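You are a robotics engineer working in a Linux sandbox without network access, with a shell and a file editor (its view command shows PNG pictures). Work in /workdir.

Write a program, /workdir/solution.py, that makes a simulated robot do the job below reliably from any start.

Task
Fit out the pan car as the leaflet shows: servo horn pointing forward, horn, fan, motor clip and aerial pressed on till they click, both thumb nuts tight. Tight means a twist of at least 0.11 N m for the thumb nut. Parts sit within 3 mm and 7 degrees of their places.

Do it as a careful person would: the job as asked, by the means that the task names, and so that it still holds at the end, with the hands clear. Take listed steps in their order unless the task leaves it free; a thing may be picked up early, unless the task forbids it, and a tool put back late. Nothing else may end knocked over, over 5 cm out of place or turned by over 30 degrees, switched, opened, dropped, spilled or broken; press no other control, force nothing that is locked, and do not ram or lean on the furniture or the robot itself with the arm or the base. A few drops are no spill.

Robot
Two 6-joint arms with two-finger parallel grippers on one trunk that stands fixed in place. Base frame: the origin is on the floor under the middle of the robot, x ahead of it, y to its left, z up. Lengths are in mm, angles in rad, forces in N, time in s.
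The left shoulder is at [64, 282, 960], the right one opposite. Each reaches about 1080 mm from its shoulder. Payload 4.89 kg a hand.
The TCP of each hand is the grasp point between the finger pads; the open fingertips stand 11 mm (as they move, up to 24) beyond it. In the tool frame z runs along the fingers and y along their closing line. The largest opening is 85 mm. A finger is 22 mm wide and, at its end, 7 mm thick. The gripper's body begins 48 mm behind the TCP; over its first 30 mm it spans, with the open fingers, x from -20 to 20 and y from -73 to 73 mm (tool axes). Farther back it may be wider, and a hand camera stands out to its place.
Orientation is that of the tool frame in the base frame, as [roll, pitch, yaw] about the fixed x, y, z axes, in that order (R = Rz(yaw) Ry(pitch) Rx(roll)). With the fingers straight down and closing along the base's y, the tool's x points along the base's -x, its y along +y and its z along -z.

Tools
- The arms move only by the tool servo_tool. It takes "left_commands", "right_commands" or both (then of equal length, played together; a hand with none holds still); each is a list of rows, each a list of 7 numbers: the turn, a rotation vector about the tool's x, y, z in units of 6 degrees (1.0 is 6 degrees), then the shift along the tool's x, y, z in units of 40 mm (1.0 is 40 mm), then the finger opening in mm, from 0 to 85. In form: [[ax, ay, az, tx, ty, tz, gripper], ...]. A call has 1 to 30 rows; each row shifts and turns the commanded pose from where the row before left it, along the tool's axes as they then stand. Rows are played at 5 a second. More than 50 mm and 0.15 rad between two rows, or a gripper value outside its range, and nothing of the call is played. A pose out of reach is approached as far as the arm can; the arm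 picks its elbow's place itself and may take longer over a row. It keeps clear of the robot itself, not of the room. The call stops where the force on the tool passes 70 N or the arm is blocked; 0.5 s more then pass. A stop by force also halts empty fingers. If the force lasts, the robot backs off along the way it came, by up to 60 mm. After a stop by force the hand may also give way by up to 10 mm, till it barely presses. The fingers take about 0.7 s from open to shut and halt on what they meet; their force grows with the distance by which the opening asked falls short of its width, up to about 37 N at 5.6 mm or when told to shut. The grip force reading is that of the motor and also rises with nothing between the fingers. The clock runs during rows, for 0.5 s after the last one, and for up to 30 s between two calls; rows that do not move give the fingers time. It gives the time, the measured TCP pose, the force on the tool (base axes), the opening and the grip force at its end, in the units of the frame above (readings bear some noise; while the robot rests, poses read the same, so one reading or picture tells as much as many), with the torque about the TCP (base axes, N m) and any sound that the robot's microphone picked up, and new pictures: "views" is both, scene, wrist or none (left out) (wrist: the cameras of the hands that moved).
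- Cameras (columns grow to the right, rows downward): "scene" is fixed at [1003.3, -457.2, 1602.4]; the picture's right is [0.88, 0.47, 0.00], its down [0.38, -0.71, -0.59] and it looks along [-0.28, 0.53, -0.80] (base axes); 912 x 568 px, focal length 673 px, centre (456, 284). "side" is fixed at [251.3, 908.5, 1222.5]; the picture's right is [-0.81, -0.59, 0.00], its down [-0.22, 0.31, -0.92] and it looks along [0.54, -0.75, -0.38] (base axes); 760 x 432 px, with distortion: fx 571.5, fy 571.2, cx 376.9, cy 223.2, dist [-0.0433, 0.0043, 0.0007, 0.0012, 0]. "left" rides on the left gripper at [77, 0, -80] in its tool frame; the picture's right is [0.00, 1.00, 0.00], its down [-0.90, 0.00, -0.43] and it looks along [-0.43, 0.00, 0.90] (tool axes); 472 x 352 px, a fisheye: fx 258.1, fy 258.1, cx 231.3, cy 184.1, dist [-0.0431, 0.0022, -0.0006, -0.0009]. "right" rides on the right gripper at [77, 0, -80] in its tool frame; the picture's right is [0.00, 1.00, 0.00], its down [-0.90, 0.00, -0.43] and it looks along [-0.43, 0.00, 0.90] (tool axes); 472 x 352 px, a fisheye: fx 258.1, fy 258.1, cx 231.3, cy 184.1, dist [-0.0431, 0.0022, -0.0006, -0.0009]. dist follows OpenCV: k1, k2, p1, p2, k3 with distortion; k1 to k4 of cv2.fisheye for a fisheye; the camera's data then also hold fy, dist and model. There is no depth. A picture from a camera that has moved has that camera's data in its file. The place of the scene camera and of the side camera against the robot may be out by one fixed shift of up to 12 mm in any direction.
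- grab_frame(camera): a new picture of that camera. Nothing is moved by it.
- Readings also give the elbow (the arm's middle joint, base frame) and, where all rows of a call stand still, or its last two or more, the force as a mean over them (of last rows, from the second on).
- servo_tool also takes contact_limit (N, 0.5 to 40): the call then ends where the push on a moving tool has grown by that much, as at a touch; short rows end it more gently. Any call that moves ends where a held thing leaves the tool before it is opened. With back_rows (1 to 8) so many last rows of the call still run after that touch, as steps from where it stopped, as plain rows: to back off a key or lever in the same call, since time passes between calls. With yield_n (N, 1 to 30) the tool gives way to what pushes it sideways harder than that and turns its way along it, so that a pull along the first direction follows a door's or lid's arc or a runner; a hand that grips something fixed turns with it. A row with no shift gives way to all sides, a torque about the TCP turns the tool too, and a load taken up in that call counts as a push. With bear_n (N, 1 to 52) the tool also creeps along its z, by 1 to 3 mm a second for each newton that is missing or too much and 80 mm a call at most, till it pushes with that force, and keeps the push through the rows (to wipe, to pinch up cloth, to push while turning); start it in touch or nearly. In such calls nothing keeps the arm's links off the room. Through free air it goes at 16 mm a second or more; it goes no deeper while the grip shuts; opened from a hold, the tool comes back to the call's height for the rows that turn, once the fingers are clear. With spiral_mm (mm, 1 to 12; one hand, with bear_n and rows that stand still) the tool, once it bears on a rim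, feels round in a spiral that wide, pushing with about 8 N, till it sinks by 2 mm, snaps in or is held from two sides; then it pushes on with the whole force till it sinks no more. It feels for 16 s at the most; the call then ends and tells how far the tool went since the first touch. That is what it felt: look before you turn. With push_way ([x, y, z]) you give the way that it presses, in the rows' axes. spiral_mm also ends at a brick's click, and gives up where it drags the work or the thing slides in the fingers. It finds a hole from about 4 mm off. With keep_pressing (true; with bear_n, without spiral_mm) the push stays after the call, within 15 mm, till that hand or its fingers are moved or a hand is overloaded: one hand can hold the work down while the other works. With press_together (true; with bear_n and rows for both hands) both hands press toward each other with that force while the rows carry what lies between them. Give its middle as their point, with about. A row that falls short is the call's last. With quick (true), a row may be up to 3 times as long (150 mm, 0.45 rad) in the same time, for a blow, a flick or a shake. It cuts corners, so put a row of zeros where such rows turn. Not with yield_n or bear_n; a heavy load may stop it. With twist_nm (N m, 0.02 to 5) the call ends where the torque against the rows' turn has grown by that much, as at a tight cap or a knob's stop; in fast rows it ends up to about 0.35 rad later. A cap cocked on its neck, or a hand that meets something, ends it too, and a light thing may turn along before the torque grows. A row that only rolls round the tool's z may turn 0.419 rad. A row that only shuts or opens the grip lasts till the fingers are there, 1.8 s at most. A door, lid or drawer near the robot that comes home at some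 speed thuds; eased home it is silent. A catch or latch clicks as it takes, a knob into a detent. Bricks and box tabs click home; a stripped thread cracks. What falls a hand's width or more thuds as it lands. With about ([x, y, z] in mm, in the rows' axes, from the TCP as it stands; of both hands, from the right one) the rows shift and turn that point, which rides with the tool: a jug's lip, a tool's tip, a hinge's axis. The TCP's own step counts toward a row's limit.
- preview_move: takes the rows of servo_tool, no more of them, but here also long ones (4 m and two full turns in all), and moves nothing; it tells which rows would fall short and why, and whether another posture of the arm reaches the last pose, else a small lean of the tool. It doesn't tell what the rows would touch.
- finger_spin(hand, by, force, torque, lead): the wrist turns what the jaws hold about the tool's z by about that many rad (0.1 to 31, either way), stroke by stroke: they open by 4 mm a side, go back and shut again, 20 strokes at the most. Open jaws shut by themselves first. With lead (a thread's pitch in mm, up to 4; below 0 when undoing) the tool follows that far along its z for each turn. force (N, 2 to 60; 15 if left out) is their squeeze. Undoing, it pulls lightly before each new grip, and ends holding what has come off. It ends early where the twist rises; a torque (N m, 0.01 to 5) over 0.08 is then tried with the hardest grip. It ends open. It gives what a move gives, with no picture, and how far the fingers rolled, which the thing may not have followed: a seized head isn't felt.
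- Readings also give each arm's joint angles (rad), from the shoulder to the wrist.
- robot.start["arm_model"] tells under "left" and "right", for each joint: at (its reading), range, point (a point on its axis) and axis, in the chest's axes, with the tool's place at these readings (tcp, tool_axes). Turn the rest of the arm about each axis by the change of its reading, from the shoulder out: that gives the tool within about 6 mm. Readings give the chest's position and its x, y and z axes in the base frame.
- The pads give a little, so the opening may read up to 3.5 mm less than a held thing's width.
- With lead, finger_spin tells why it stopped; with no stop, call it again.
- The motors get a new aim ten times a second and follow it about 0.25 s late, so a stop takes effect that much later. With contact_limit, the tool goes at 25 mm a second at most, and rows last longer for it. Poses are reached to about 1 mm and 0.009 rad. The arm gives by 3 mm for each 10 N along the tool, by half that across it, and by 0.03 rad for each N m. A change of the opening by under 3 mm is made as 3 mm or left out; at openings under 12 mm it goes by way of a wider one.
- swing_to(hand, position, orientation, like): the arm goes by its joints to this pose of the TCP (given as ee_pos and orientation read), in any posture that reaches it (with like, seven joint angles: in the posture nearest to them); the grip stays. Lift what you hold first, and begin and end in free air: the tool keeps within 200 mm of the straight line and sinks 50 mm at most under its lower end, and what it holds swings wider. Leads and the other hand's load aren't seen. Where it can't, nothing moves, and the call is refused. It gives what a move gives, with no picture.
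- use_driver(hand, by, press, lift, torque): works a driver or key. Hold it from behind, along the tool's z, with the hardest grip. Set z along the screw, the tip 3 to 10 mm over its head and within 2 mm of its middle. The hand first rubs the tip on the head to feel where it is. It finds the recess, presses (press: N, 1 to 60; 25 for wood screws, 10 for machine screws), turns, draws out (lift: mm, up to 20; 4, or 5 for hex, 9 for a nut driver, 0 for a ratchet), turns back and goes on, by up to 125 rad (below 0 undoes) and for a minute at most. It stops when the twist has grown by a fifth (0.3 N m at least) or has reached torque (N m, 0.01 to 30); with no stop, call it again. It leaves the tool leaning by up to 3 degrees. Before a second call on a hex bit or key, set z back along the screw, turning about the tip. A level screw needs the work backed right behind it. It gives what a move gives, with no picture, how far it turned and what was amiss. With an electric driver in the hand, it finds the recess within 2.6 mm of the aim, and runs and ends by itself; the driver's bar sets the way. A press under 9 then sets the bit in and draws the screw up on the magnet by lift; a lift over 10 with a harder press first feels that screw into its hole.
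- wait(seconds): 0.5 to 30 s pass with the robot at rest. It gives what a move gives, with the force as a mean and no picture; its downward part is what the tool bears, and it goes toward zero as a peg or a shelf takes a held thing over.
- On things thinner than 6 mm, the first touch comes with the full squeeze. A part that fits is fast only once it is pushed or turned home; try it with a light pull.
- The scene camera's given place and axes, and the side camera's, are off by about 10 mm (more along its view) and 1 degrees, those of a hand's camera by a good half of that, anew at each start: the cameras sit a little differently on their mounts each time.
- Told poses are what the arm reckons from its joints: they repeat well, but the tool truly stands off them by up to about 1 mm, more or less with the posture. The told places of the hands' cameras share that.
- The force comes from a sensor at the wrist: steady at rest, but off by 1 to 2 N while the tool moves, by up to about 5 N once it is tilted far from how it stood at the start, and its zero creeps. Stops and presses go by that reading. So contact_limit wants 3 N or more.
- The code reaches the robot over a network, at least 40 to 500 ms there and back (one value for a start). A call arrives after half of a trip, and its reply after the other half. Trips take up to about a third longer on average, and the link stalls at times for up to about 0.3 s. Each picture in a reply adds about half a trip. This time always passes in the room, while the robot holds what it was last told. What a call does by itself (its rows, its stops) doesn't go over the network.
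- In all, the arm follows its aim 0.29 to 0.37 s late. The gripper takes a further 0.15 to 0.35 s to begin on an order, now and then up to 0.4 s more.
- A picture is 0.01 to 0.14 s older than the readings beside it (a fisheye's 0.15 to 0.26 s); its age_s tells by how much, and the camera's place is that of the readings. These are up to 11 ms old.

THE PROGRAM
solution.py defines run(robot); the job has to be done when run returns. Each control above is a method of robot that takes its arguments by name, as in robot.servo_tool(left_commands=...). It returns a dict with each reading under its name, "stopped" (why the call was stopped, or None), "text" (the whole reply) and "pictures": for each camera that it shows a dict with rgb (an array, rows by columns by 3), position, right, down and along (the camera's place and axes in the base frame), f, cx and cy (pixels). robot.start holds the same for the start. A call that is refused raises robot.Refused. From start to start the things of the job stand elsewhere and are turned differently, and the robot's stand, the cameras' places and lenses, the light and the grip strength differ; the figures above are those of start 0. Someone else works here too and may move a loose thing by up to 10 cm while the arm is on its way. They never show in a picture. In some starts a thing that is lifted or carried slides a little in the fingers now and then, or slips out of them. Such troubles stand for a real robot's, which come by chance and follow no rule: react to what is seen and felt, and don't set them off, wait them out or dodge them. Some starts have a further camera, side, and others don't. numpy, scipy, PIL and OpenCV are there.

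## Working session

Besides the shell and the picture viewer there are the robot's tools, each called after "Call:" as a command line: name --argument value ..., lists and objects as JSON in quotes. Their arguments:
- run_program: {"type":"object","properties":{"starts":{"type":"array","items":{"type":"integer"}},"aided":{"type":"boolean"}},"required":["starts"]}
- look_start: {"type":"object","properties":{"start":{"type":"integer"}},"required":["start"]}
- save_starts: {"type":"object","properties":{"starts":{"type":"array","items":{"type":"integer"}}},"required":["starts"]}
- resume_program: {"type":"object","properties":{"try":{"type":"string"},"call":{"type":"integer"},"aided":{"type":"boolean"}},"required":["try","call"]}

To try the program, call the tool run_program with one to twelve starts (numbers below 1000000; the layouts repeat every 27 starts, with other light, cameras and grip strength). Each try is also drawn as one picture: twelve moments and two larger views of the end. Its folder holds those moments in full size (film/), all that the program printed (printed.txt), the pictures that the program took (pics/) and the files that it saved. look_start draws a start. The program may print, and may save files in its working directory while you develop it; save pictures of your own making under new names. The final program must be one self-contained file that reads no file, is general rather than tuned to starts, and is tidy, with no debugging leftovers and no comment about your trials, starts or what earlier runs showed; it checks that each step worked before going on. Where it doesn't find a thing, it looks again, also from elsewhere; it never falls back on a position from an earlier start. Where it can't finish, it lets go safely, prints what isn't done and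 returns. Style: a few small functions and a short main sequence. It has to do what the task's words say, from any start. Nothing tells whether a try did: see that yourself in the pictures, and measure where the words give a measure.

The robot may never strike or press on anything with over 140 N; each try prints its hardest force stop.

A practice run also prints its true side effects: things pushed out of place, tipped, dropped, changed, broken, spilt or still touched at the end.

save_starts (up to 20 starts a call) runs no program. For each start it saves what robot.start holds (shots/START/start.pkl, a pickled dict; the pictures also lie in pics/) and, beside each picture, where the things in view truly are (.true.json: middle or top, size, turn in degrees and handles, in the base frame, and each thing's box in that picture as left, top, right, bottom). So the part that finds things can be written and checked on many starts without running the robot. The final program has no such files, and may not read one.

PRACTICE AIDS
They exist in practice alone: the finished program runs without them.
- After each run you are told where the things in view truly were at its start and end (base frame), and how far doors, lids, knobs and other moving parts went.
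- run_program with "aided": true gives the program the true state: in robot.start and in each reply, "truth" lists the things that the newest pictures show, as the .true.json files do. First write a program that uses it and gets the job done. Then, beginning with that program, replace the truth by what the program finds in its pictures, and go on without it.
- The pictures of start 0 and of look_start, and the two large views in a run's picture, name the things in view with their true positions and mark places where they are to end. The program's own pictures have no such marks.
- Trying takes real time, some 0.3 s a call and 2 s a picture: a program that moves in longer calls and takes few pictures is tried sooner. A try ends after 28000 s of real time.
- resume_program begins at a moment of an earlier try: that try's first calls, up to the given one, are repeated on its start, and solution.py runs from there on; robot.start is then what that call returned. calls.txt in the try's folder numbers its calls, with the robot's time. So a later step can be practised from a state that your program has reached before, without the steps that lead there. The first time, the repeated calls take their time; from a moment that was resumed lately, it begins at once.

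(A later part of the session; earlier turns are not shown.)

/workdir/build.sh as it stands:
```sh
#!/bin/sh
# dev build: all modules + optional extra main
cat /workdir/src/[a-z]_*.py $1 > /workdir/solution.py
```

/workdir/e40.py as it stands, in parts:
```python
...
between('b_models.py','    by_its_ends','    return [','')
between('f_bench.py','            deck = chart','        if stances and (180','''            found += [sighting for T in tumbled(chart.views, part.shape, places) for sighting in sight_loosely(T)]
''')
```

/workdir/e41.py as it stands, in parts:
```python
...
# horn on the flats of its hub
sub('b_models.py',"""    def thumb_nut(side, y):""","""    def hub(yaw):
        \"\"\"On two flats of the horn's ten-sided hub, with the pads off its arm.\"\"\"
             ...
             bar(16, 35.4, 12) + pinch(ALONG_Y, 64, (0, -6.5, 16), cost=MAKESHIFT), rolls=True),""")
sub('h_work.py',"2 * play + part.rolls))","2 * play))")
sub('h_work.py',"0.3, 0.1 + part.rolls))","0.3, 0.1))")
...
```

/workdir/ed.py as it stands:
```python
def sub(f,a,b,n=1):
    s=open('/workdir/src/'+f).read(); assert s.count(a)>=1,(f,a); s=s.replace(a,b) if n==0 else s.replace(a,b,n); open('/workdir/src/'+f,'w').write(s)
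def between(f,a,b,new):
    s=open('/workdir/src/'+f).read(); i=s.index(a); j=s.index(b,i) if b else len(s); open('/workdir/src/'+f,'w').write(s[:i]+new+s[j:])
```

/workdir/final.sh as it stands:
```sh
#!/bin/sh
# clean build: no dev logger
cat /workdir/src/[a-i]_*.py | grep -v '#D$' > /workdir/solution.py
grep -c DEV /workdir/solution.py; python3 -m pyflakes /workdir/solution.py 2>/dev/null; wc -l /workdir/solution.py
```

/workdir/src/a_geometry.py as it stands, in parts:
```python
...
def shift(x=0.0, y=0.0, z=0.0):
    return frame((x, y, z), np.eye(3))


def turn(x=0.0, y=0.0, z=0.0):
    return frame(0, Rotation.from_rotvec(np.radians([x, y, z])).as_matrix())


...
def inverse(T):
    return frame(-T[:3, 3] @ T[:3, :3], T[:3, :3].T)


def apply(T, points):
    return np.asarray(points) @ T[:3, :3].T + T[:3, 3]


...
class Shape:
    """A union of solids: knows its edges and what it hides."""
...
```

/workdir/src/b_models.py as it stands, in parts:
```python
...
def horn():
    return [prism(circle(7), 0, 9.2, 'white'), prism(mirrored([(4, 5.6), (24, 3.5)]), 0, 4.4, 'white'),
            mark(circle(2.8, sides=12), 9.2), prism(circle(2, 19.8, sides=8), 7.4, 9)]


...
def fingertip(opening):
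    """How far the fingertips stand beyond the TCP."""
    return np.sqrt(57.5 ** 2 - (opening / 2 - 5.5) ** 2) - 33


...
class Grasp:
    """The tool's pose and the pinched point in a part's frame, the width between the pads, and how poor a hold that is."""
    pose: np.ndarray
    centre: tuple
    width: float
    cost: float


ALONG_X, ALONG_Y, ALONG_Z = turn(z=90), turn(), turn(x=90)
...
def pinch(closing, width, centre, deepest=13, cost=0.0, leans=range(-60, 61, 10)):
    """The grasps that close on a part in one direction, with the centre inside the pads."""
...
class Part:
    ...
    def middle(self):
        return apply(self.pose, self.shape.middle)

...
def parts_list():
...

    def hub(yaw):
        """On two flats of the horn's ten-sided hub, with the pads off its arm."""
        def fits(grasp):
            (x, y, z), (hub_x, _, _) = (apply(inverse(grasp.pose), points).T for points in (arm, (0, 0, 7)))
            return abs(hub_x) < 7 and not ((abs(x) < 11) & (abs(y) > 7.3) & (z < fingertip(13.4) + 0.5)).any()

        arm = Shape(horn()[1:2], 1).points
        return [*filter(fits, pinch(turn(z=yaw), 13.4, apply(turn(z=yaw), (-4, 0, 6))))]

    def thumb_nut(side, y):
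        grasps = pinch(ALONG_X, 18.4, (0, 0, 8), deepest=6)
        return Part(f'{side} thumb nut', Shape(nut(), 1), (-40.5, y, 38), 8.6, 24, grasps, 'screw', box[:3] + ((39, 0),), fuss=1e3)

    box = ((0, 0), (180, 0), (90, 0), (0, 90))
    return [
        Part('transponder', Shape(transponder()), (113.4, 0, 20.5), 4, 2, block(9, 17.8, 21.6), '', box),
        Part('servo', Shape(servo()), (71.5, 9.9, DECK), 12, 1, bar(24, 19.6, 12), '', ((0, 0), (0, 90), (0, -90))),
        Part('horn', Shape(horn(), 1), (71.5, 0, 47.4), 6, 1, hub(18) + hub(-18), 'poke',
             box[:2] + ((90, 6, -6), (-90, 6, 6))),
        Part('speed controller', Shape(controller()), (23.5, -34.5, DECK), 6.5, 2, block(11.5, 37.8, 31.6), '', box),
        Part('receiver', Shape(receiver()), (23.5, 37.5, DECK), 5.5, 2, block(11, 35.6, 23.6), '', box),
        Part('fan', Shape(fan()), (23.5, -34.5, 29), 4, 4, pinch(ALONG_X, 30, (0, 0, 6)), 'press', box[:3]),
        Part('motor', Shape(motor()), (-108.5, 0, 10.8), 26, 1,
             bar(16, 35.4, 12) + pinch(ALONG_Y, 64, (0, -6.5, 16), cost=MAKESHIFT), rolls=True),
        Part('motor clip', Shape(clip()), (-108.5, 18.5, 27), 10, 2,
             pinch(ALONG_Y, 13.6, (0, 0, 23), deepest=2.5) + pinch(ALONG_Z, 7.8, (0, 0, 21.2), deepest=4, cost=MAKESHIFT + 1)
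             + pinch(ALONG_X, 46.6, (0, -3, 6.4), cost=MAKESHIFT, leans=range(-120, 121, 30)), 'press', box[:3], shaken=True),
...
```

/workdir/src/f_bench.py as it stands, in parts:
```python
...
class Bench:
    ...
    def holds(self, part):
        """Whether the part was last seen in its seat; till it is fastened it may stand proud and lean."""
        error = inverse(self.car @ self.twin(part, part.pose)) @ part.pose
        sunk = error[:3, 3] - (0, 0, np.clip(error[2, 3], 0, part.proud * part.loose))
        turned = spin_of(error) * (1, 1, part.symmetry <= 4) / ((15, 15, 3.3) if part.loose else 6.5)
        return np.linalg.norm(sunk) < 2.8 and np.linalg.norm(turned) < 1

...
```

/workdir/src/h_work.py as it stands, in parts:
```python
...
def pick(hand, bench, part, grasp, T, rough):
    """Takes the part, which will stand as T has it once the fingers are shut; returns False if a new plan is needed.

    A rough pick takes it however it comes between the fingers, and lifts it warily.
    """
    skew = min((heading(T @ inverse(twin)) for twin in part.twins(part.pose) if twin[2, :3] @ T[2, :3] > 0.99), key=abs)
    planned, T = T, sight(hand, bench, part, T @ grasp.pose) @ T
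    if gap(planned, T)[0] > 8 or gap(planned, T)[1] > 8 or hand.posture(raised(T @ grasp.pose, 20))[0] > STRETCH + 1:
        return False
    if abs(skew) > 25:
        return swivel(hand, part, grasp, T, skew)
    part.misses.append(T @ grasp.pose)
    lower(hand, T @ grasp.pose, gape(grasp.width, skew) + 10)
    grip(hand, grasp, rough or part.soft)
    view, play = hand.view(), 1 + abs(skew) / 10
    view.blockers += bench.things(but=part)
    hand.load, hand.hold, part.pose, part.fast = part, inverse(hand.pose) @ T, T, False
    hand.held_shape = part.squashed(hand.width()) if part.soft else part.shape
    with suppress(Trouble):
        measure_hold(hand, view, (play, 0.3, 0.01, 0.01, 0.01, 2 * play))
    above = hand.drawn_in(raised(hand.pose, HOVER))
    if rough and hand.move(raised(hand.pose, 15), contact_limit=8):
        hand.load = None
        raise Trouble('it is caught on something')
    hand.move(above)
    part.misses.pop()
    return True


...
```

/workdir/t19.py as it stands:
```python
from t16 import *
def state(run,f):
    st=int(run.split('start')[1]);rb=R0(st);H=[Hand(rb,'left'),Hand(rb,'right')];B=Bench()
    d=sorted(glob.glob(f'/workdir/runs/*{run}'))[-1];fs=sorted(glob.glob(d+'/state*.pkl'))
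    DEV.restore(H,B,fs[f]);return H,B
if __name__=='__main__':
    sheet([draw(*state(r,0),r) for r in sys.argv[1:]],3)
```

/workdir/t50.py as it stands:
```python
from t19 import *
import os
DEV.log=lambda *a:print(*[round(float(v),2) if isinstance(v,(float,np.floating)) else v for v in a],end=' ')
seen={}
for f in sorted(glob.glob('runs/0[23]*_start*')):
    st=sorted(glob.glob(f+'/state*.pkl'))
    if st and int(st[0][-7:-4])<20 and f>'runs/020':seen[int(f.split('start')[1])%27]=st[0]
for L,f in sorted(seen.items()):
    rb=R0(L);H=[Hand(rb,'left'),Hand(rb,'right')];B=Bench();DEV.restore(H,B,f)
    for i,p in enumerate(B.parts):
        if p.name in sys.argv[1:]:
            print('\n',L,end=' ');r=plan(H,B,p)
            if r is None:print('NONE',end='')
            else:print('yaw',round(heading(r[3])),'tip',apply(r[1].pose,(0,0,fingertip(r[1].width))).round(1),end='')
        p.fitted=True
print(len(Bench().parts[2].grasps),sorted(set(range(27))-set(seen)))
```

```bash
cd /workdir && cat > e42.py <<'E'
from ed import *
between('b_models.py','    def hub(yaw):','    def thumb_nut','''    def hub():
        """The horn's hub has ten sides: it is best held by two flats, with the pads off its arm, and may roll if not."""
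        def fits(grasp):
            (x, y, z), middle = (apply(shift(z=-fingertip(13.4)) @ inverse(grasp.pose), points).T for points in (arm, (0, 0, 7)))
            return abs(middle[0]) < 7.5 and middle[2] < -1 and not ((abs(x) < 11) & (abs(y) > 7.3) & (z < 0.5)).any()

        arm = Shape(horn()[1:2], 1).points
        flats = [pinch(turn(z=yaw), 13.4, apply(turn(z=yaw), (x, 0, 6))) for yaw in (-18, 18) for x in (-7, -3)]
        return [*filter(fits, sum(flats, [])), *(replace(grasp, roll=10) for grasp in pinch(ALONG_Y, 14, (0, 0, 6), cost=0.8))]

''')
sub('b_models.py',"""hub(18) + hub(-18), 'poke',
             box[:2] + ((90, 6, -6), (-90, 6, 6))),""","""hub(), 'poke', box[:2] + ((90, 6, -6), (-90, 6, 6))),""")
sub('b_models.py',"""    \"\"\"The tool's pose and the pinched point in a part's frame, the width between the pads, and how poor a hold that is.\"\"\"
    pose: np.ndarray
    centre: tuple
    width: float
    cost: float
""","""    \"\"\"The tool's pose and the pinched point in a part's frame, the width, how poor a hold it is and how far the part may roll.\"\"\"
    pose: np.ndarray
    centre: tuple
    width: float
    cost: float
    roll: float = 0.0
""")
sub('h_work.py',"0.01, 0.01, 2 * play))","0.01, 0.01, 2 * play + grasp.roll))")
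E
python3 e42.py; export OMP_NUM_THREADS=1; python3 t50.py horn | sed 's/  */ /g'; cat m4.py
```

```text
 0 plan horn 2.58 left tilts 30.0 30.0 w 13.4 c [-7. 2. 6.] to [720. 238. 740.] 0 yaw 180 tip [ 0.2 -0.1 5.5]
 1 plan horn 10.8 left tilts 20.0 20.0 w 13.4 c [-7. 2. 6.] to [857. 178. 787.] 0 yaw 87 tip [-7. 2.3 5.1]
 2 plan horn 0.64 left tilts 0.0 0.01 w 13.4 c [-3. 1. 6.] to [845. 338. 787.] 0 yaw 90 tip [-2.9 0.9 5. ]
 3 plan horn 0.27 left tilts 0.0 0.0 w 13.4 c [-7. -2. 6.] to [861. 227. 787.] 0 yaw 87 tip [-6.7 -2.2 2. ]
 4 plan horn 0.27 left tilts 0.0 0.0 w 13.4 c [-7. -2. 6.] to [844. 245. 787.] 0 yaw 90 tip [-6.7 -2.2 2. ]
 5 plan horn 0.33 left tilts 0.0 0.0 w 13.4 c [-7. 2. 6.] to [852. 272. 787.] 0 yaw 90 tip [-6.7 2.2 2. ]
 6 plan horn 0.35 left tilts 0.0 0.0 w 13.4 c [-7. 2. 6.] to [821. 254. 787.] 0 yaw 91 tip [-6.7 2.2 2. ]
 7 plan horn 0.28 left tilts 0.0 0.01 w 13.4 c [-7. -2. 6.] to [885. 316. 787.] 0 yaw 90 tip [-6.7 -2.2 2. ]
 8 plan horn 0.37 left tilts 0.0 0.0 w 13.4 c [-7. -2. 6.] to [896. 282. 787.] 0 yaw 87 tip [-6.7 -2.2 2. ]
 9 plan horn 0.34 left tilts 0.0 0.0 w 13.4 c [-7. -2. 6.] to [845. 187. 787.] 0 yaw 90 tip [-6.7 -2.2 2. ]
 10 plan horn 0.3 left tilts 0.0 0.01 w 13.4 c [-7. -2. 6.] to [826. 384. 787.] 0 yaw 92 tip [-6.7 -2.2 2. ]
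 11 plan horn 0.27 left tilts 0.0 0.0 w 13.4 c [-7. 2. 6.] to [859. 342. 787.] 0 yaw 86 tip [-6.7 2.2 2. ]
 12 plan horn 0.32 left tilts 0.0 0.0 w 13.4 c [-7. -2. 6.] to [842. 298. 787.] 0 yaw 90 tip [-6.7 -2.2 2. ]
 13 plan horn 0.34 left tilts 0.0 0.01 w 13.4 c [-7. 2. 6.] to [883. 336. 787.] 0 yaw 85 tip [-6.7 2.2 2. ]
 14 plan horn 2.4 left tilts 20.0 20.01 w 14 c [0 0 6] to [845. 338. 787.] 0 yaw 90 tip [-7. 0. 4.3]
 15 plan horn 5.76 left tilts 20.0 19.99 w 13.4 c [-7. 2. 6.] to [901. 297. 787.] 0 yaw 85 tip [-7. 2.3 5.1]
 16 plan horn 0.32 left tilts 0.0 0.0 w 13.4 c [-7. -2. 6.] to [884. 318. 787.] 0 yaw 95 tip [-6.7 -2.2 2. ]
 17 plan horn 3.76 left tilts 50.0 50.0 w 13.4 c [-3. 1. 6.] to [781. 530. 740.] 0 yaw 90 tip [-9.4 3.1 8. ]
 18 plan horn 9.2 left tilts 40.0 40.0 w 13.4 c [-3. 1. 6.] to [827. 445. 740.] 0 yaw 150 tip [ 4. -1.3 6.8]
 19 plan horn 0.3 left tilts 0.0 0.0 w 13.4 c [-7. -2. 6.] to [900. 257. 787.] 0 yaw 97 tip [-6.7 -2.2 2. ]
 20 plan horn 0.3 left tilts 0.0 0.01 w 13.4 c [-7. 2. 6.] to [844. 289. 787.] 0 yaw 90 tip [-6.7 2.2 2. ]
 21 plan horn 0.32 left tilts 0.0 0.0 w 13.4 c [-7. -2. 6.] to [845. 188. 787.] 0 yaw 90 tip [-6.7 -2.2 2. ]
 22 plan horn 0.32 left tilts 0.0 0.0 w 13.4 c [-7. -2. 6.] to [853. 200. 787.] 0 yaw 87 tip [-6.7 -2.2 2. ]
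 23 plan horn 0.32 left tilts 0.0 0.0 w 13.4 c [-7. -2. 6.] to [895. 238. 787.] 0 yaw 90 tip [-6.7 -2.2 2. ]
 24 plan horn 0.3 left tilts 0.0 0.0 w 13.4 c [-7. 2. 6.] to [843. 288. 787.] 0 yaw 90 tip [-6.7 2.2 2. ]
 25 plan horn 0.28 left tilts 0.0 0.0 w 13.4 c [-7. 2. 6.] to [862. 279. 787.] 0 yaw 90 tip [-6.7 2.2 2. ]
 26 plan horn 0.31 left tilts 0.0 0.0 w 13.4 c [-7. -2. 6.] to [876. 153. 787.] 0 yaw -90 tip [-6.7 -2.2 2. ]824 []


def run(robot):
    hands, bench = [Hand(robot, 'left'), Hand(robot, 'right')], Bench()
    old=DEV.called
    def called(h,rows,o):
        old(h,rows,o)
        tr=h.reply.get('truth') or []
        if isinstance(tr,dict):tr=tr.get('things',tr)
        d={t['name']:t for t in tr}
        if 'pictures' in h.reply and h.reply['pictures'] and 'servo horn' in d:
            DEV.log('  YAW',d['servo horn']['yaw'],d['servo horn'].get('tilt'),d.get('pan car chassis',{}).get('yaw'),d.get('steering servo',{}).get('yaw'),'believed car',heading(bench.car)-180 if bench.car is not None else '', 'hold',heading(h.pose@h.hold)-180 if h.load else '')
    survey(hands, bench)
    for part in bench.parts[1:3]:
        if part.name=='horn':DEV.called=called
        DEV.log('==', part.name); DEV.state(hands, bench)
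        fit_part(hands, bench, part)
    DEV.log('== END');DEV.dump()
```

```bash
cd /workdir; ./build.sh m4.py
```

```text
(no output)
```

Call:
run_program --starts '[999,1000,1001,1013,1014,1016,1017,1022,1023,1007]' --aided true

```text
start 999: the program ran to its end; ended at 152 s after 53 calls; force stops 0; side effects: none; picture: runs/037_start999/film.png
truly, at the start (base frame, mm): pan car chassis middle [845.0, 216.0, 769.0], turned -90.0 degrees; steering servo middle [689.0, 465.0, 761.0], turned 0.0 degrees; radio receiver middle [666.0, 105.0, 748.0], turned 16.0 degrees; speed controller middle [670.0, 22.0, 752.0], turned 169.0 degrees; lap transponder middle [977.0, 362.0, 747.0], turned -42.0 degrees; short race battery middle [892.0, -10.0, 752.0], turned -89.0 degrees; battery strap middle [865.0, -122.0, 745.0], turned 172.0 degrees; foam bumper middle [950.0, 497.0, 749.0], turned -77.0 degrees; bumper brace middle [824.0, 545.0, 744.0], turned 153.0 degrees; brushless motor middle [742.0, -211.0, 758.0], turned -38.0 degrees; servo horn middle [986.0, 206.0, 745.0], turned -107.0 degrees; cooling fan middle [805.0, -136.0, 745.0], turned -153.0 degrees; motor clip middle [631.0, 219.0, 747.0], turned 76.0 degrees; aerial mast middle [704.0, 525.0, 782.0], turned -120.0 degrees; thumb nut middle [933.0, -103.0, 746.0], turned -33.0 degrees; thumb nut middle [912.0, -200.0, 746.0], turned -70.0 degrees
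truly, at the end (base frame, mm): pan car chassis middle [845.0, 216.0, 769.0], turned -90.0 degrees; steering servo middle [836.0, 288.0, 770.0], turned -90.0 degrees; radio receiver middle [666.0, 105.0, 748.0], turned 16.0 degrees; speed controller middle [670.0, 22.0, 752.0], turned 169.0 degrees; lap transponder middle [977.0, 362.0, 747.0], turned -42.0 degrees; short race battery middle [892.0, -10.0, 752.0], turned -89.0 degrees; battery strap middle [865.0, -122.0, 745.0], turned 172.0 degrees; foam bumper middle [950.0, 497.0, 749.0], turned -77.0 degrees; bumper brace middle [824.0, 545.0, 744.0], turned 153.0 degrees; brushless motor middle [742.0, -211.0, 758.0], turned -38.0 degrees; servo horn middle [846.0, 296.0, 792.0], turned -91.0 degrees; cooling fan middle [805.0, -136.0, 745.0], turned -153.0 degrees; motor clip middle [631.0, 219.0, 747.0], turned 76.0 degrees; aerial mast middle [704.0, 525.0, 782.0], turned -120.0 degrees; thumb nut middle [933.0, -103.0, 746.0], turned -33.0 degrees; thumb nut middle [912.0, -200.0, 746.0], turned -70.0 degrees

start 1000: the program ran to its end; ended at 213 s after 73 calls; force stops 0; side effects: none; picture: runs/037_start1000/film.png
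truly, at the start (base frame, mm): pan car chassis middle [854.0, 107.0, 769.0], turned -93.0 degrees; steering servo middle [695.0, 360.0, 761.0], turned 80.0 degrees; radio receiver middle [665.0, 463.0, 748.0], turned 169.0 degrees; speed controller middle [699.0, 37.0, 752.0], turned -36.0 degrees; lap transponder middle [671.0, -123.0, 747.0], turned 64.0 degrees; short race battery middle [844.0, -311.0, 752.0], turned 81.0 degrees; battery strap middle [716.0, -71.0, 745.0], turned 175.0 degrees; foam bumper middle [963.0, 353.0, 749.0], turned -88.0 degrees; bumper brace middle [905.0, 427.0, 744.0], turned -93.0 degrees; brushless motor middle [1026.0, -214.0, 758.0], turned -27.0 degrees; servo horn middle [1009.0, 421.0, 745.0], turned 149.0 degrees; cooling fan middle [804.0, -214.0, 745.0], turned -12.0 degrees; motor clip middle [653.0, 246.0, 747.0], turned 20.0 degrees; aerial mast middle [670.0, 419.0, 782.0], turned -116.0 degrees; thumb nut middle [968.0, -202.0, 746.0], turned -60.0 degrees; thumb nut middle [890.0, -100.0, 746.0], turned -67.0 degrees
truly, at the end (base frame, mm): pan car chassis middle [854.0, 107.0, 769.0], turned -93.0 degrees; steering servo middle [848.0, 178.0, 770.0], turned -93.0 degrees; radio receiver middle [665.0, 463.0, 748.0], turned 169.0 degrees; speed controller middle [699.0, 37.0, 752.0], turned -36.0 degrees; lap transponder middle [671.0, -123.0, 747.0], turned 64.0 degrees; short race battery middle [844.0, -311.0, 752.0], turned 81.0 degrees; battery strap middle [716.0, -71.0, 745.0], turned 175.0 degrees; foam bumper middle [963.0, 353.0, 749.0], turned -88.0 degrees; bumper brace middle [905.0, 427.0, 744.0], turned -93.0 degrees; brushless motor middle [1026.0, -214.0, 758.0], turned -27.0 degrees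; servo horn middle [858.0, 186.0, 792.0], turned -90.0 degrees; cooling fan middle [804.0, -214.0, 745.0], turned -12.0 degrees; motor clip middle [653.0, 246.0, 747.0], turned 20.0 degrees; aerial mast middle [670.0, 419.0, 782.0], turned -116.0 degrees; thumb nut middle [968.0, -202.0, 746.0], turned -60.0 degrees; thumb nut middle [890.0, -100.0, 746.0], turned -67.0 degrees
horn: it does not show in its seat

start 1001: the program ran to its end; ended at 173 s after 55 calls; force stops 0; side effects: none; picture: runs/037_start1001/film.png
truly, at the start (base frame, mm): pan car chassis middle [845.0, 266.0, 769.0], turned -90.0 degrees; steering servo middle [685.0, 489.0, 761.0], turned 28.0 degrees; radio receiver middle [706.0, 375.0, 748.0], turned 81.0 degrees; speed controller middle [688.0, 555.0, 752.0], turned -19.0 degrees; lap transponder middle [648.0, 345.0, 747.0], turned -52.0 degrees; short race battery middle [927.0, 15.0, 752.0], turned -15.0 degrees; battery strap middle [635.0, 87.0, 745.0], turned 176.0 degrees; foam bumper middle [970.0, 518.0, 749.0], turned 82.0 degrees; bumper brace middle [855.0, 591.0, 744.0], turned -95.0 degrees; brushless motor middle [687.0, 67.0, 758.0], turned -175.0 degrees; servo horn middle [772.0, 520.0, 745.0], turned 149.0 degrees; cooling fan middle [689.0, 294.0, 745.0], turned -62.0 degrees; motor clip middle [782.0, -122.0, 747.0], turned 150.0 degrees; aerial mast middle [762.0, 568.0, 782.0], turned -56.0 degrees; thumb nut middle [994.0, -52.0, 746.0], turned -67.0 degrees; thumb nut middle [858.0, -118.0, 746.0], turned -106.0 degrees
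truly, at the end (base frame, mm): pan car chassis middle [845.0, 266.0, 769.0], turned -90.0 degrees; steering servo middle [835.0, 338.0, 770.0], turned -90.0 degrees; radio receiver middle [706.0, 375.0, 748.0], turned 81.0 degrees; speed controller middle [688.0, 555.0, 752.0], turned -19.0 degrees; lap transponder middle [648.0, 345.0, 747.0], turned -52.0 degrees; short race battery middle [927.0, 15.0, 752.0], turned -15.0 degrees; battery strap middle [635.0, 87.0, 745.0], turned 176.0 degrees; foam bumper middle [970.0, 518.0, 749.0], turned 82.0 degrees; bumper brace middle [855.0, 591.0, 744.0], turned -95.0 degrees; brushless motor middle [687.0, 67.0, 758.0], turned -175.0 degrees; servo horn middle [845.0, 346.0, 792.0], turned -89.0 degrees; cooling fan middle [689.0, 294.0, 745.0], turned -62.0 degrees; motor clip middle [782.0, -122.0, 747.0], turned 150.0 degrees; aerial mast middle [762.0, 568.0, 782.0], turned -56.0 degrees; thumb nut middle [994.0, -52.0, 746.0], turned -67.0 degrees; thumb nut middle [858.0, -118.0, 746.0], turned -106.0 degrees

start 1013: the program ran to its end; ended at 153 s after 53 calls; force stops 0; side effects: none; picture: runs/037_start1013/film.png
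truly, at the start (base frame, mm): pan car chassis middle [845.0, 266.0, 769.0], turned -90.0 degrees; steering servo middle [877.0, 633.0, 761.0], turned -171.0 degrees; radio receiver middle [649.0, 591.0, 748.0], turned 33.0 degrees; speed controller middle [975.0, 249.0, 752.0], turned 94.0 degrees; lap transponder middle [666.0, 364.0, 747.0], turned 59.0 degrees; short race battery middle [1039.0, -43.0, 752.0], turned 137.0 degrees; battery strap middle [814.0, -214.0, 745.0], turned 108.0 degrees; foam bumper middle [861.0, 522.0, 749.0], turned -57.0 degrees; bumper brace middle [800.0, 658.0, 744.0], turned 134.0 degrees; brushless motor middle [873.0, 16.0, 758.0], turned -103.0 degrees; servo horn middle [1033.0, 524.0, 745.0], turned -17.0 degrees; cooling fan middle [656.0, 306.0, 745.0], turned -147.0 degrees; motor clip middle [773.0, -66.0, 747.0], turned 97.0 degrees; aerial mast middle [696.0, 506.0, 782.0], turned -71.0 degrees; thumb nut middle [692.0, 223.0, 746.0], turned -56.0 degrees; thumb nut middle [734.0, -15.0, 746.0], turned -84.0 degrees
truly, at the end (base frame, mm): pan car chassis middle [845.0, 267.0, 769.0], turned -90.0 degrees; steering servo middle [835.0, 338.0, 770.0], turned -90.0 degrees; radio receiver middle [649.0, 591.0, 748.0], turned 33.0 degrees; speed controller middle [975.0, 249.0, 752.0], turned 94.0 degrees; lap transponder middle [666.0, 364.0, 747.0], turned 59.0 degrees; short race battery middle [1039.0, -43.0, 752.0], turned 137.0 degrees; battery strap middle [814.0, -214.0, 745.0], turned 108.0 degrees; foam bumper middle [861.0, 522.0, 749.0], turned -57.0 degrees; bumper brace middle [800.0, 658.0, 744.0], turned 134.0 degrees; brushless motor middle [873.0, 16.0, 758.0], turned -103.0 degrees; servo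 horn middle [845.0, 347.0, 792.0], turned -91.0 degrees; cooling fan middle [656.0, 306.0, 745.0], turned -147.0 degrees; motor clip middle [773.0, -66.0, 747.0], turned 97.0 degrees; aerial mast middle [696.0, 506.0, 782.0], turned -71.0 degrees; thumb nut middle [692.0, 223.0, 746.0], turned -56.0 degrees; thumb nut middle [734.0, -15.0, 746.0], turned -84.0 degrees

start 1014: the program ran to its end; ended at 177 s after 56 calls; force stops 0; side effects: none; picture: runs/037_start1014/film.png
truly, at the start (base frame, mm): pan car chassis middle [895.0, 225.0, 769.0], turned -95.0 degrees; steering servo middle [688.0, 560.0, 761.0], turned 95.0 degrees; radio receiver middle [709.0, 139.0, 748.0], turned 23.0 degrees; speed controller middle [687.0, 397.0, 752.0], turned -174.0 degrees; lap transponder middle [726.0, 211.0, 747.0], turned -6.0 degrees; short race battery middle [717.0, -93.0, 752.0], turned 7.0 degrees; battery strap middle [1030.0, -136.0, 745.0], turned 106.0 degrees; foam bumper middle [910.0, 446.0, 749.0], turned -94.0 degrees; bumper brace middle [896.0, 557.0, 744.0], turned 10.0 degrees; brushless motor middle [781.0, -250.0, 758.0], turned -45.0 degrees; servo horn middle [1045.0, 397.0, 745.0], turned 16.0 degrees; cooling fan middle [676.0, 284.0, 745.0], turned -23.0 degrees; motor clip middle [683.0, 51.0, 747.0], turned 12.0 degrees; aerial mast middle [810.0, 483.0, 782.0], turned -57.0 degrees; thumb nut middle [849.0, -119.0, 746.0], turned 95.0 degrees; thumb nut middle [796.0, -104.0, 746.0], turned 31.0 degrees
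truly, at the end (base frame, mm): pan car chassis middle [895.0, 225.0, 769.0], turned -95.0 degrees; steering servo middle [891.0, 297.0, 770.0], turned -95.0 degrees; radio receiver middle [709.0, 139.0, 748.0], turned 23.0 degrees; speed controller middle [687.0, 397.0, 752.0], turned -174.0 degrees; lap transponder middle [726.0, 211.0, 747.0], turned -6.0 degrees; short race battery middle [717.0, -93.0, 752.0], turned 7.0 degrees; battery strap middle [1030.0, -136.0, 745.0], turned 106.0 degrees; foam bumper middle [910.0, 446.0, 749.0], turned -94.0 degrees; bumper brace middle [896.0, 557.0, 744.0], turned 10.0 degrees; brushless motor middle [781.0, -250.0, 758.0], turned -45.0 degrees; servo horn middle [902.0, 305.0, 792.0], turned -95.0 degrees; cooling fan middle [676.0, 284.0, 745.0], turned -23.0 degrees; motor clip middle [683.0, 51.0, 747.0], turned 12.0 degrees; aerial mast middle [810.0, 483.0, 782.0], turned -57.0 degrees; thumb nut middle [849.0, -119.0, 746.0], turned 95.0 degrees; thumb nut middle [796.0, -104.0, 746.0], turned 31.0 degrees

start 1016: the program ran to its end; ended at 180 s after 67 calls; force stops 0; side effects: none; picture: runs/037_start1016/film.png
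truly, at the start (base frame, mm): pan car chassis middle [895.0, 316.0, 769.0], turned -90.0 degrees; steering servo middle [923.0, 643.0, 761.0], turned -160.0 degrees; radio receiver middle [735.0, 370.0, 748.0], turned 147.0 degrees; speed controller middle [737.0, 271.0, 752.0], turned -169.0 degrees; lap transponder middle [762.0, 565.0, 747.0], turned 56.0 degrees; short race battery middle [966.0, 75.0, 752.0], turned -88.0 degrees; battery strap middle [881.0, -31.0, 745.0], turned 82.0 degrees; foam bumper middle [948.0, 563.0, 749.0], turned -94.0 degrees; bumper brace middle [887.0, 738.0, 744.0], turned 81.0 degrees; brushless motor middle [718.0, 126.0, 758.0], turned 71.0 degrees; servo horn middle [750.0, 476.0, 745.0], turned -88.0 degrees; cooling fan middle [1041.0, 326.0, 745.0], turned -103.0 degrees; motor clip middle [857.0, -141.0, 747.0], turned -175.0 degrees; aerial mast middle [708.0, 468.0, 782.0], turned -65.0 degrees; thumb nut middle [776.0, 43.0, 746.0], turned 72.0 degrees; thumb nut middle [706.0, 29.0, 746.0], turned 58.0 degrees
truly, at the end (base frame, mm): pan car chassis middle [895.0, 317.0, 769.0], turned -90.0 degrees; steering servo middle [884.0, 388.0, 770.0], turned -90.0 degrees; radio receiver middle [735.0, 370.0, 748.0], turned 147.0 degrees; speed controller middle [737.0, 271.0, 752.0], turned -169.0 degrees; lap transponder middle [762.0, 565.0, 747.0], turned 56.0 degrees; short race battery middle [966.0, 75.0, 752.0], turned -88.0 degrees; battery strap middle [881.0, -31.0, 745.0], turned 82.0 degrees; foam bumper middle [948.0, 563.0, 749.0], turned -94.0 degrees; bumper brace middle [887.0, 738.0, 744.0], turned 81.0 degrees; brushless motor middle [718.0, 126.0, 758.0], turned 71.0 degrees; servo horn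 middle [894.0, 396.0, 792.0], turned -90.0 degrees; cooling fan middle [1041.0, 326.0, 745.0], turned -103.0 degrees; motor clip middle [857.0, -141.0, 747.0], turned -175.0 degrees; aerial mast middle [708.0, 468.0, 782.0], turned -65.0 degrees; thumb nut middle [776.0, 43.0, 746.0], turned 72.0 degrees; thumb nut middle [706.0, 29.0, 746.0], turned 58.0 degrees

start 1017: the program ran to its end; ended at 258 s after 97 calls; force stops 0; side effects: none; picture: runs/037_start1017/film.png
truly, at the start (base frame, mm): pan car chassis middle [926.0, 160.0, 769.0], turned -96.0 degrees; steering servo middle [768.0, 331.0, 761.0], turned 4.0 degrees; radio receiver middle [757.0, 517.0, 748.0], turned 141.0 degrees; speed controller middle [730.0, 182.0, 752.0], turned 96.0 degrees; lap transponder middle [764.0, 23.0, 747.0], turned -99.0 degrees; short race battery middle [1005.0, -94.0, 752.0], turned -79.0 degrees; battery strap middle [937.0, -211.0, 745.0], turned -121.0 degrees; foam bumper middle [913.0, 401.0, 749.0], turned -100.0 degrees; bumper brace middle [745.0, 439.0, 744.0], turned 53.0 degrees; brushless motor middle [820.0, -194.0, 758.0], turned -139.0 degrees; servo horn middle [1074.0, 419.0, 745.0], turned 132.0 degrees; cooling fan middle [726.0, 258.0, 745.0], turned 56.0 degrees; motor clip middle [890.0, -114.0, 747.0], turned -100.0 degrees; aerial mast middle [807.0, 371.0, 782.0], turned -74.0 degrees; thumb nut middle [759.0, -128.0, 746.0], turned 134.0 degrees; thumb nut middle [744.0, -207.0, 746.0], turned -78.0 degrees
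truly, at the end (base frame, mm): pan car chassis middle [926.0, 160.0, 769.0], turned -96.0 degrees; steering servo middle [924.0, 232.0, 770.0], turned -96.0 degrees; radio receiver middle [757.0, 517.0, 748.0], turned 141.0 degrees; speed controller middle [730.0, 182.0, 752.0], turned 96.0 degrees; lap transponder middle [764.0, 23.0, 747.0], turned -99.0 degrees; short race battery middle [1005.0, -94.0, 752.0], turned -79.0 degrees; battery strap middle [937.0, -211.0, 745.0], turned -121.0 degrees; foam bumper middle [913.0, 401.0, 749.0], turned -100.0 degrees; bumper brace middle [745.0, 439.0, 744.0], turned 53.0 degrees; brushless motor middle [820.0, -194.0, 758.0], turned -139.0 degrees; servo horn middle [935.0, 240.0, 792.0], turned -96.0 degrees; cooling fan middle [726.0, 258.0, 745.0], turned 56.0 degrees; motor clip middle [890.0, -114.0, 747.0], turned -100.0 degrees; aerial mast middle [807.0, 371.0, 782.0], turned -74.0 degrees; thumb nut middle [759.0, -128.0, 746.0], turned 134.0 degrees; thumb nut middle [744.0, -207.0, 746.0], turned -78.0 degrees
horn: it does not show in its seat

start 1022: the program ran to its end; ended at 153 s after 53 calls; force stops 0; side effects: none; picture: runs/037_start1022/film.png
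truly, at the start (base frame, mm): pan car chassis middle [895.0, 166.0, 769.0], turned -90.0 degrees; steering servo middle [744.0, 314.0, 761.0], turned 27.0 degrees; radio receiver middle [1037.0, 265.0, 748.0], turned -67.0 degrees; speed controller middle [729.0, -43.0, 752.0], turned 53.0 degrees; lap transponder middle [814.0, 535.0, 747.0], turned -4.0 degrees; short race battery middle [941.0, -58.0, 752.0], turned 102.0 degrees; battery strap middle [1089.0, -191.0, 745.0], turned 18.0 degrees; foam bumper middle [907.0, 398.0, 749.0], turned -88.0 degrees; bumper brace middle [741.0, 402.0, 744.0], turned 143.0 degrees; brushless motor middle [757.0, -126.0, 758.0], turned -35.0 degrees; servo horn middle [695.0, 132.0, 745.0], turned 20.0 degrees; cooling fan middle [717.0, 78.0, 745.0], turned -50.0 degrees; motor clip middle [822.0, -254.0, 747.0], turned 176.0 degrees; aerial mast middle [900.0, 486.0, 782.0], turned -73.0 degrees; thumb nut middle [940.0, -141.0, 746.0], turned -16.0 degrees; thumb nut middle [918.0, -191.0, 746.0], turned -132.0 degrees
truly, at the end (base frame, mm): pan car chassis middle [895.0, 166.0, 769.0], turned -90.0 degrees; steering servo middle [885.0, 238.0, 770.0], turned -90.0 degrees; radio receiver middle [1037.0, 265.0, 748.0], turned -67.0 degrees; speed controller middle [729.0, -43.0, 752.0], turned 53.0 degrees; lap transponder middle [814.0, 535.0, 747.0], turned -4.0 degrees; short race battery middle [941.0, -58.0, 752.0], turned 102.0 degrees; battery strap middle [1089.0, -191.0, 745.0], turned 18.0 degrees; foam bumper middle [907.0, 398.0, 749.0], turned -88.0 degrees; bumper brace middle [741.0, 402.0, 744.0], turned 143.0 degrees; brushless motor middle [757.0, -126.0, 758.0], turned -35.0 degrees; servo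 horn middle [895.0, 246.0, 792.0], turned -93.0 degrees; cooling fan middle [717.0, 78.0, 745.0], turned -50.0 degrees; motor clip middle [822.0, -254.0, 747.0], turned 176.0 degrees; aerial mast middle [900.0, 486.0, 782.0], turned -73.0 degrees; thumb nut middle [940.0, -141.0, 746.0], turned -16.0 degrees; thumb nut middle [918.0, -191.0, 746.0], turned -132.0 degrees

start 1023: the program ran to its end; ended at 192 s after 56 calls; force stops 0; side effects: none; picture: runs/037_start1023/film.png
truly, at the start (base frame, mm): pan car chassis middle [845.0, 216.0, 769.0], turned -90.0 degrees; steering servo middle [935.0, 525.0, 761.0], turned 71.0 degrees; radio receiver middle [764.0, 600.0, 748.0], turned -177.0 degrees; speed controller middle [701.0, 65.0, 752.0], turned -126.0 degrees; lap transponder middle [651.0, 404.0, 747.0], turned -111.0 degrees; short race battery middle [913.0, -33.0, 752.0], turned 62.0 degrees; battery strap middle [825.0, -155.0, 745.0], turned 90.0 degrees; foam bumper middle [1123.0, 413.0, 749.0], turned -78.0 degrees; bumper brace middle [745.0, 436.0, 744.0], turned -98.0 degrees; brushless motor middle [814.0, -237.0, 758.0], turned -62.0 degrees; servo horn middle [707.0, 364.0, 745.0], turned -124.0 degrees; cooling fan middle [722.0, -104.0, 745.0], turned 75.0 degrees; motor clip middle [690.0, 250.0, 747.0], turned 133.0 degrees; aerial mast middle [797.0, 540.0, 782.0], turned -73.0 degrees; thumb nut middle [974.0, 155.0, 746.0], turned 69.0 degrees; thumb nut middle [700.0, 165.0, 746.0], turned -26.0 degrees
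truly, at the end (base frame, mm): pan car chassis middle [845.0, 216.0, 769.0], turned -90.0 degrees; steering servo middle [834.0, 288.0, 770.0], turned -90.0 degrees; radio receiver middle [764.0, 600.0, 748.0], turned -177.0 degrees; speed controller middle [701.0, 65.0, 752.0], turned -126.0 degrees; lap transponder middle [651.0, 404.0, 747.0], turned -111.0 degrees; short race battery middle [913.0, -33.0, 752.0], turned 62.0 degrees; battery strap middle [825.0, -155.0, 745.0], turned 90.0 degrees; foam bumper middle [1123.0, 413.0, 749.0], turned -78.0 degrees; bumper brace middle [745.0, 436.0, 744.0], turned -98.0 degrees; brushless motor middle [814.0, -237.0, 758.0], turned -62.0 degrees; servo horn middle [845.0, 296.0, 792.0], turned -94.0 degrees; cooling fan middle [722.0, -104.0, 745.0], turned 75.0 degrees; motor clip middle [690.0, 250.0, 747.0], turned 133.0 degrees; aerial mast middle [797.0, 540.0, 782.0], turned -73.0 degrees; thumb nut middle [974.0, 155.0, 746.0], turned 69.0 degrees; thumb nut middle [700.0, 165.0, 746.0], turned -26.0 degrees

start 1007: the program ran to its end; ended at 150 s after 53 calls; force stops 0; side effects: none; picture: runs/037_start1007/film.png
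truly, at the start (base frame, mm): pan car chassis middle [893.0, 211.0, 769.0], turned -93.0 degrees; steering servo middle [739.0, 356.0, 761.0], turned 17.0 degrees; radio receiver middle [679.0, 406.0, 748.0], turned -178.0 degrees; speed controller middle [722.0, 120.0, 752.0], turned 26.0 degrees; lap transponder middle [872.0, 608.0, 747.0], turned 46.0 degrees; short race battery middle [945.0, -25.0, 752.0], turned -94.0 degrees; battery strap middle [844.0, -216.0, 745.0], turned 55.0 degrees; foam bumper middle [874.0, 440.0, 749.0], turned -106.0 degrees; bumper brace middle [697.0, 613.0, 744.0], turned -115.0 degrees; brushless motor middle [701.0, -42.0, 758.0], turned -35.0 degrees; servo horn middle [709.0, 531.0, 745.0], turned 121.0 degrees; cooling fan middle [642.0, 68.0, 745.0], turned 102.0 degrees; motor clip middle [664.0, 304.0, 747.0], turned 99.0 degrees; aerial mast middle [746.0, 544.0, 782.0], turned -90.0 degrees; thumb nut middle [892.0, -142.0, 746.0], turned 122.0 degrees; thumb nut middle [946.0, -101.0, 746.0], turned -27.0 degrees
truly, at the end (base frame, mm): pan car chassis middle [893.0, 211.0, 769.0], turned -93.0 degrees; steering servo middle [886.0, 282.0, 770.0], turned -93.0 degrees; radio receiver middle [679.0, 406.0, 748.0], turned -178.0 degrees; speed controller middle [722.0, 120.0, 752.0], turned 26.0 degrees; lap transponder middle [872.0, 608.0, 747.0], turned 46.0 degrees; short race battery middle [945.0, -25.0, 752.0], turned -94.0 degrees; battery strap middle [844.0, -216.0, 745.0], turned 55.0 degrees; foam bumper middle [874.0, 440.0, 749.0], turned -106.0 degrees; bumper brace middle [697.0, 613.0, 744.0], turned -115.0 degrees; brushless motor middle [701.0, -42.0, 758.0], turned -35.0 degrees; servo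 horn middle [897.0, 290.0, 792.0], turned -91.0 degrees; cooling fan middle [642.0, 68.0, 745.0], turned 102.0 degrees; motor clip middle [664.0, 304.0, 747.0], turned 99.0 degrees; aerial mast middle [746.0, 544.0, 782.0], turned -90.0 degrees; thumb nut middle [892.0, -142.0, 746.0], turned 122.0 degrees; thumb nut middle [946.0, -101.0, 746.0], turned -27.0 degrees
```

```bash
cd /workdir; for d in runs/037_*; do echo "$d"; sed -n '/== horn/,$p' $d/dev.txt | awk '/plan horn/{t=$0; sub(/.*tilts/,"",t); sub(/ to .*/,"",t); gsub(/ +/," ",t); printf "\n   P%s ",t} /#[0-9]+ t/{match($0,/ w [0-9.]+/); w=substr($0,RSTART+3,RLENGTH-3)} /YAW/{if($NF+0!=0 && $(NF-1)=="hold"){e=$2-$NF; while(e>180)e-=360; while(e<-180)e+=360; printf "w%s e%.0f ",w,e}} /seated|spiral \[/{s=$0; sub(/\].*/,"",s); n=split(s,a," "); printf "%s%s ",substr($1,1,2),a[n]} /CHECK horn/{s=$0; sub(/\].*/,"",s); n=split(s,a," "); printf "C(%s %s) ", $3,a[n]} END{print ""}'; done | grep -v '^$'
```

```text
runs/037_start1000
   P 20.0 20.25 w 13.4 c [-7. 2. 6.] 
   P 20.0 20.25 w 13.4 c [-7. 2. 6.] 
   P 20.0 20.25 w 13.4 c [-7. 2. 6.] w13.7 e0 se2.52 C(0.66 3.76) C(0.64 2.96) C(0.64 2.71) C(0.67 3.21) 
runs/037_start1001
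   P 0.0 0.1 w 13.4 c [-3. 1. 6.] w13.7 e1 se0.26 C(0.64 0.95) C(0.68 1.77) 
runs/037_start1007
   P 0.0 0.2 w 13.4 c [-7. -2. 6.] w13.6 e1 se-0.28 C(0.68 1.43) C(0.68 1.79) 
runs/037_start1013
   P 20.0 20.13 w 14 c [0 0 6] w14.0 e-0 se1.23 C(0.64 -0.95) C(0.68 -0.38) 
runs/037_start1014
   P 20.0 20.16 w 13.4 c [-7. 2. 6.] w13.5 e-0 se1.19 C(0.62 -1.12) C(0.66 0.19) 
runs/037_start1016
   P 50.0 50.0 w 13.4 c [-3. 1. 6.] 
   P 0.0 0.17 w 13.4 c [-7. 2. 6.] w13.6 e-1 se0.15 C(0.66 -0.6) C(0.67 0.42) 
runs/037_start1017
   P 30.0 30.0 w 13.4 c [-3. -1. 6.] 
   P 30.0 30.0 w 13.4 c [-7. -2. 6.] 
   P 0.0 0.19 w 13.4 c [-7. -2. 6.] w13.7 e1 se0.97 C(0.67 3.65) C(0.67 4.42) 
   P 3.58 0.0 w 13.4 c [-7. -2. 6.] 
   P 0.0 0.14 w 13.4 c [-7. -2. 6.] w13.7 e1 se1.2 C(0.65 0.38) C(0.71 1.24) 
runs/037_start1022
   P 0.0 0.11 w 13.4 c [-7. -2. 6.] w13.7 e-0 se2.43 C(0.56 -3.) C(0.6 -1.58) 
runs/037_start1023
   P 0.0 0.07 w 13.4 c [-7. 2. 6.] 
   P 0.0 0.07 w 13.4 c [-7. -2. 6.] 
   P 0.0 0.07 w 13.4 c [-7. 2. 6.] w13.7 e-1 se1.28 C(0.66 -2.7) C(0.67 -3.1) 
runs/037_start999
   P 20.0 19.97 w 13.4 c [-3. 1. 6.] w13.5 e-0 se1.39 C(0.64 -0.05) C(0.67 -0.01) 
```

```bash
cd /workdir && python3 - <<'E'
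from ed import *
sub('f_bench.py',"(15, 15, 3.3)","(15, 15, 4.2)")
E
./final.sh; python3 - <<'E'
import ast,re
s=open('/workdir/solution.py').read();t=ast.parse(s)
names=[n.name for n in ast.walk(t) if isinstance(n,(ast.FunctionDef,ast.ClassDef))]+[a.asname or a.name for n in ast.walk(t) if isinstance(n,(ast.Import,ast.ImportFrom)) for a in n.names]+[x.id for n in t.body if isinstance(n,ast.Assign) for y in n.targets for x in ast.walk(y) if isinstance(x,ast.Name)]
print('unused',[n for n in names if len(re.findall(r'\b'+re.escape(n)+r'\b',s))<2])
print('longest funcs',sorted([(n.end_lineno-n.lineno+1,n.name) for n in ast.walk(t) if isinstance(n,ast.FunctionDef)])[-10:])
for i,l in enumerate(s.split('\n'),1):
    if len(l)>130:print(i,len(l),l.strip())
E
```

```text
0
1687 /workdir/solution.py
unused ['run']
longest funcs [(24, 'effort'), (24, 'sightings'), (25, 'play'), (26, '__init__'), (26, 'stopovers'), (26, 'tumbled'), (27, 'fit'), (27, 'pick'), (29, 'plan'), (42, 'parts_list')]
355 136 for aside, depth in itertools.product(np.linspace(x.min() + 4, x.max() - 4, 3 if np.ptp(x) < 45 else 5), (4.5, 6.5, 9, 15, 23)):
362 136 grasps += [Grasp(axes @ shift(*centre) @ shift(z=3 - fingertip(width)) @ turn(z=flip), apply(axes, centre), width, cost)
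438 166 return shift(*apply(T, self.shape.middle)[:2], TABLE) @ lying(self.shape, turn(*np.degrees(np.arccos(min(up[2], 1))) * unit(np.cross(up, (0, 0, 1)))) @ T)
469 131 return Part(f'{side} thumb nut', Shape(nut(), 1), (-40.5, y, 38), 8.6, 24, grasps, 'screw', box[:3] + ((39, 0),), fuss=1e3)
490 135 Part('aerial', Shape(aerial()), (23.5, 4, 12), 11, 24, pinch(ALONG_X, 3.6, (0, 0, 22), deepest=6), 'press', ((0, 0), (94, 0)))]
701 139 moved, (swings, steps) = poses.copy(), scale * chance.normal(size=(2, len(poses), 3)) * chance.exponential(size=(2, len(poses), 1))
718 134 alike = [best[0] @ shift(*shape.middle) @ frame(0, R) @ shift(*-shape.middle) for R in Rotation.create_group('O').as_matrix()]
738 131 suits = np.mean([max(agreement(view, shape, pose), 0) * view.sees(apply(pose, shape.points)).mean() for view in views])
1167 134 for lean in ((45, 0), (-45, 0), (0, 45), (0, -45), (0, 65), (0, -65))[::part.symmetry] * (awkward and bool(rest[2, 2] > 0.9)):
```

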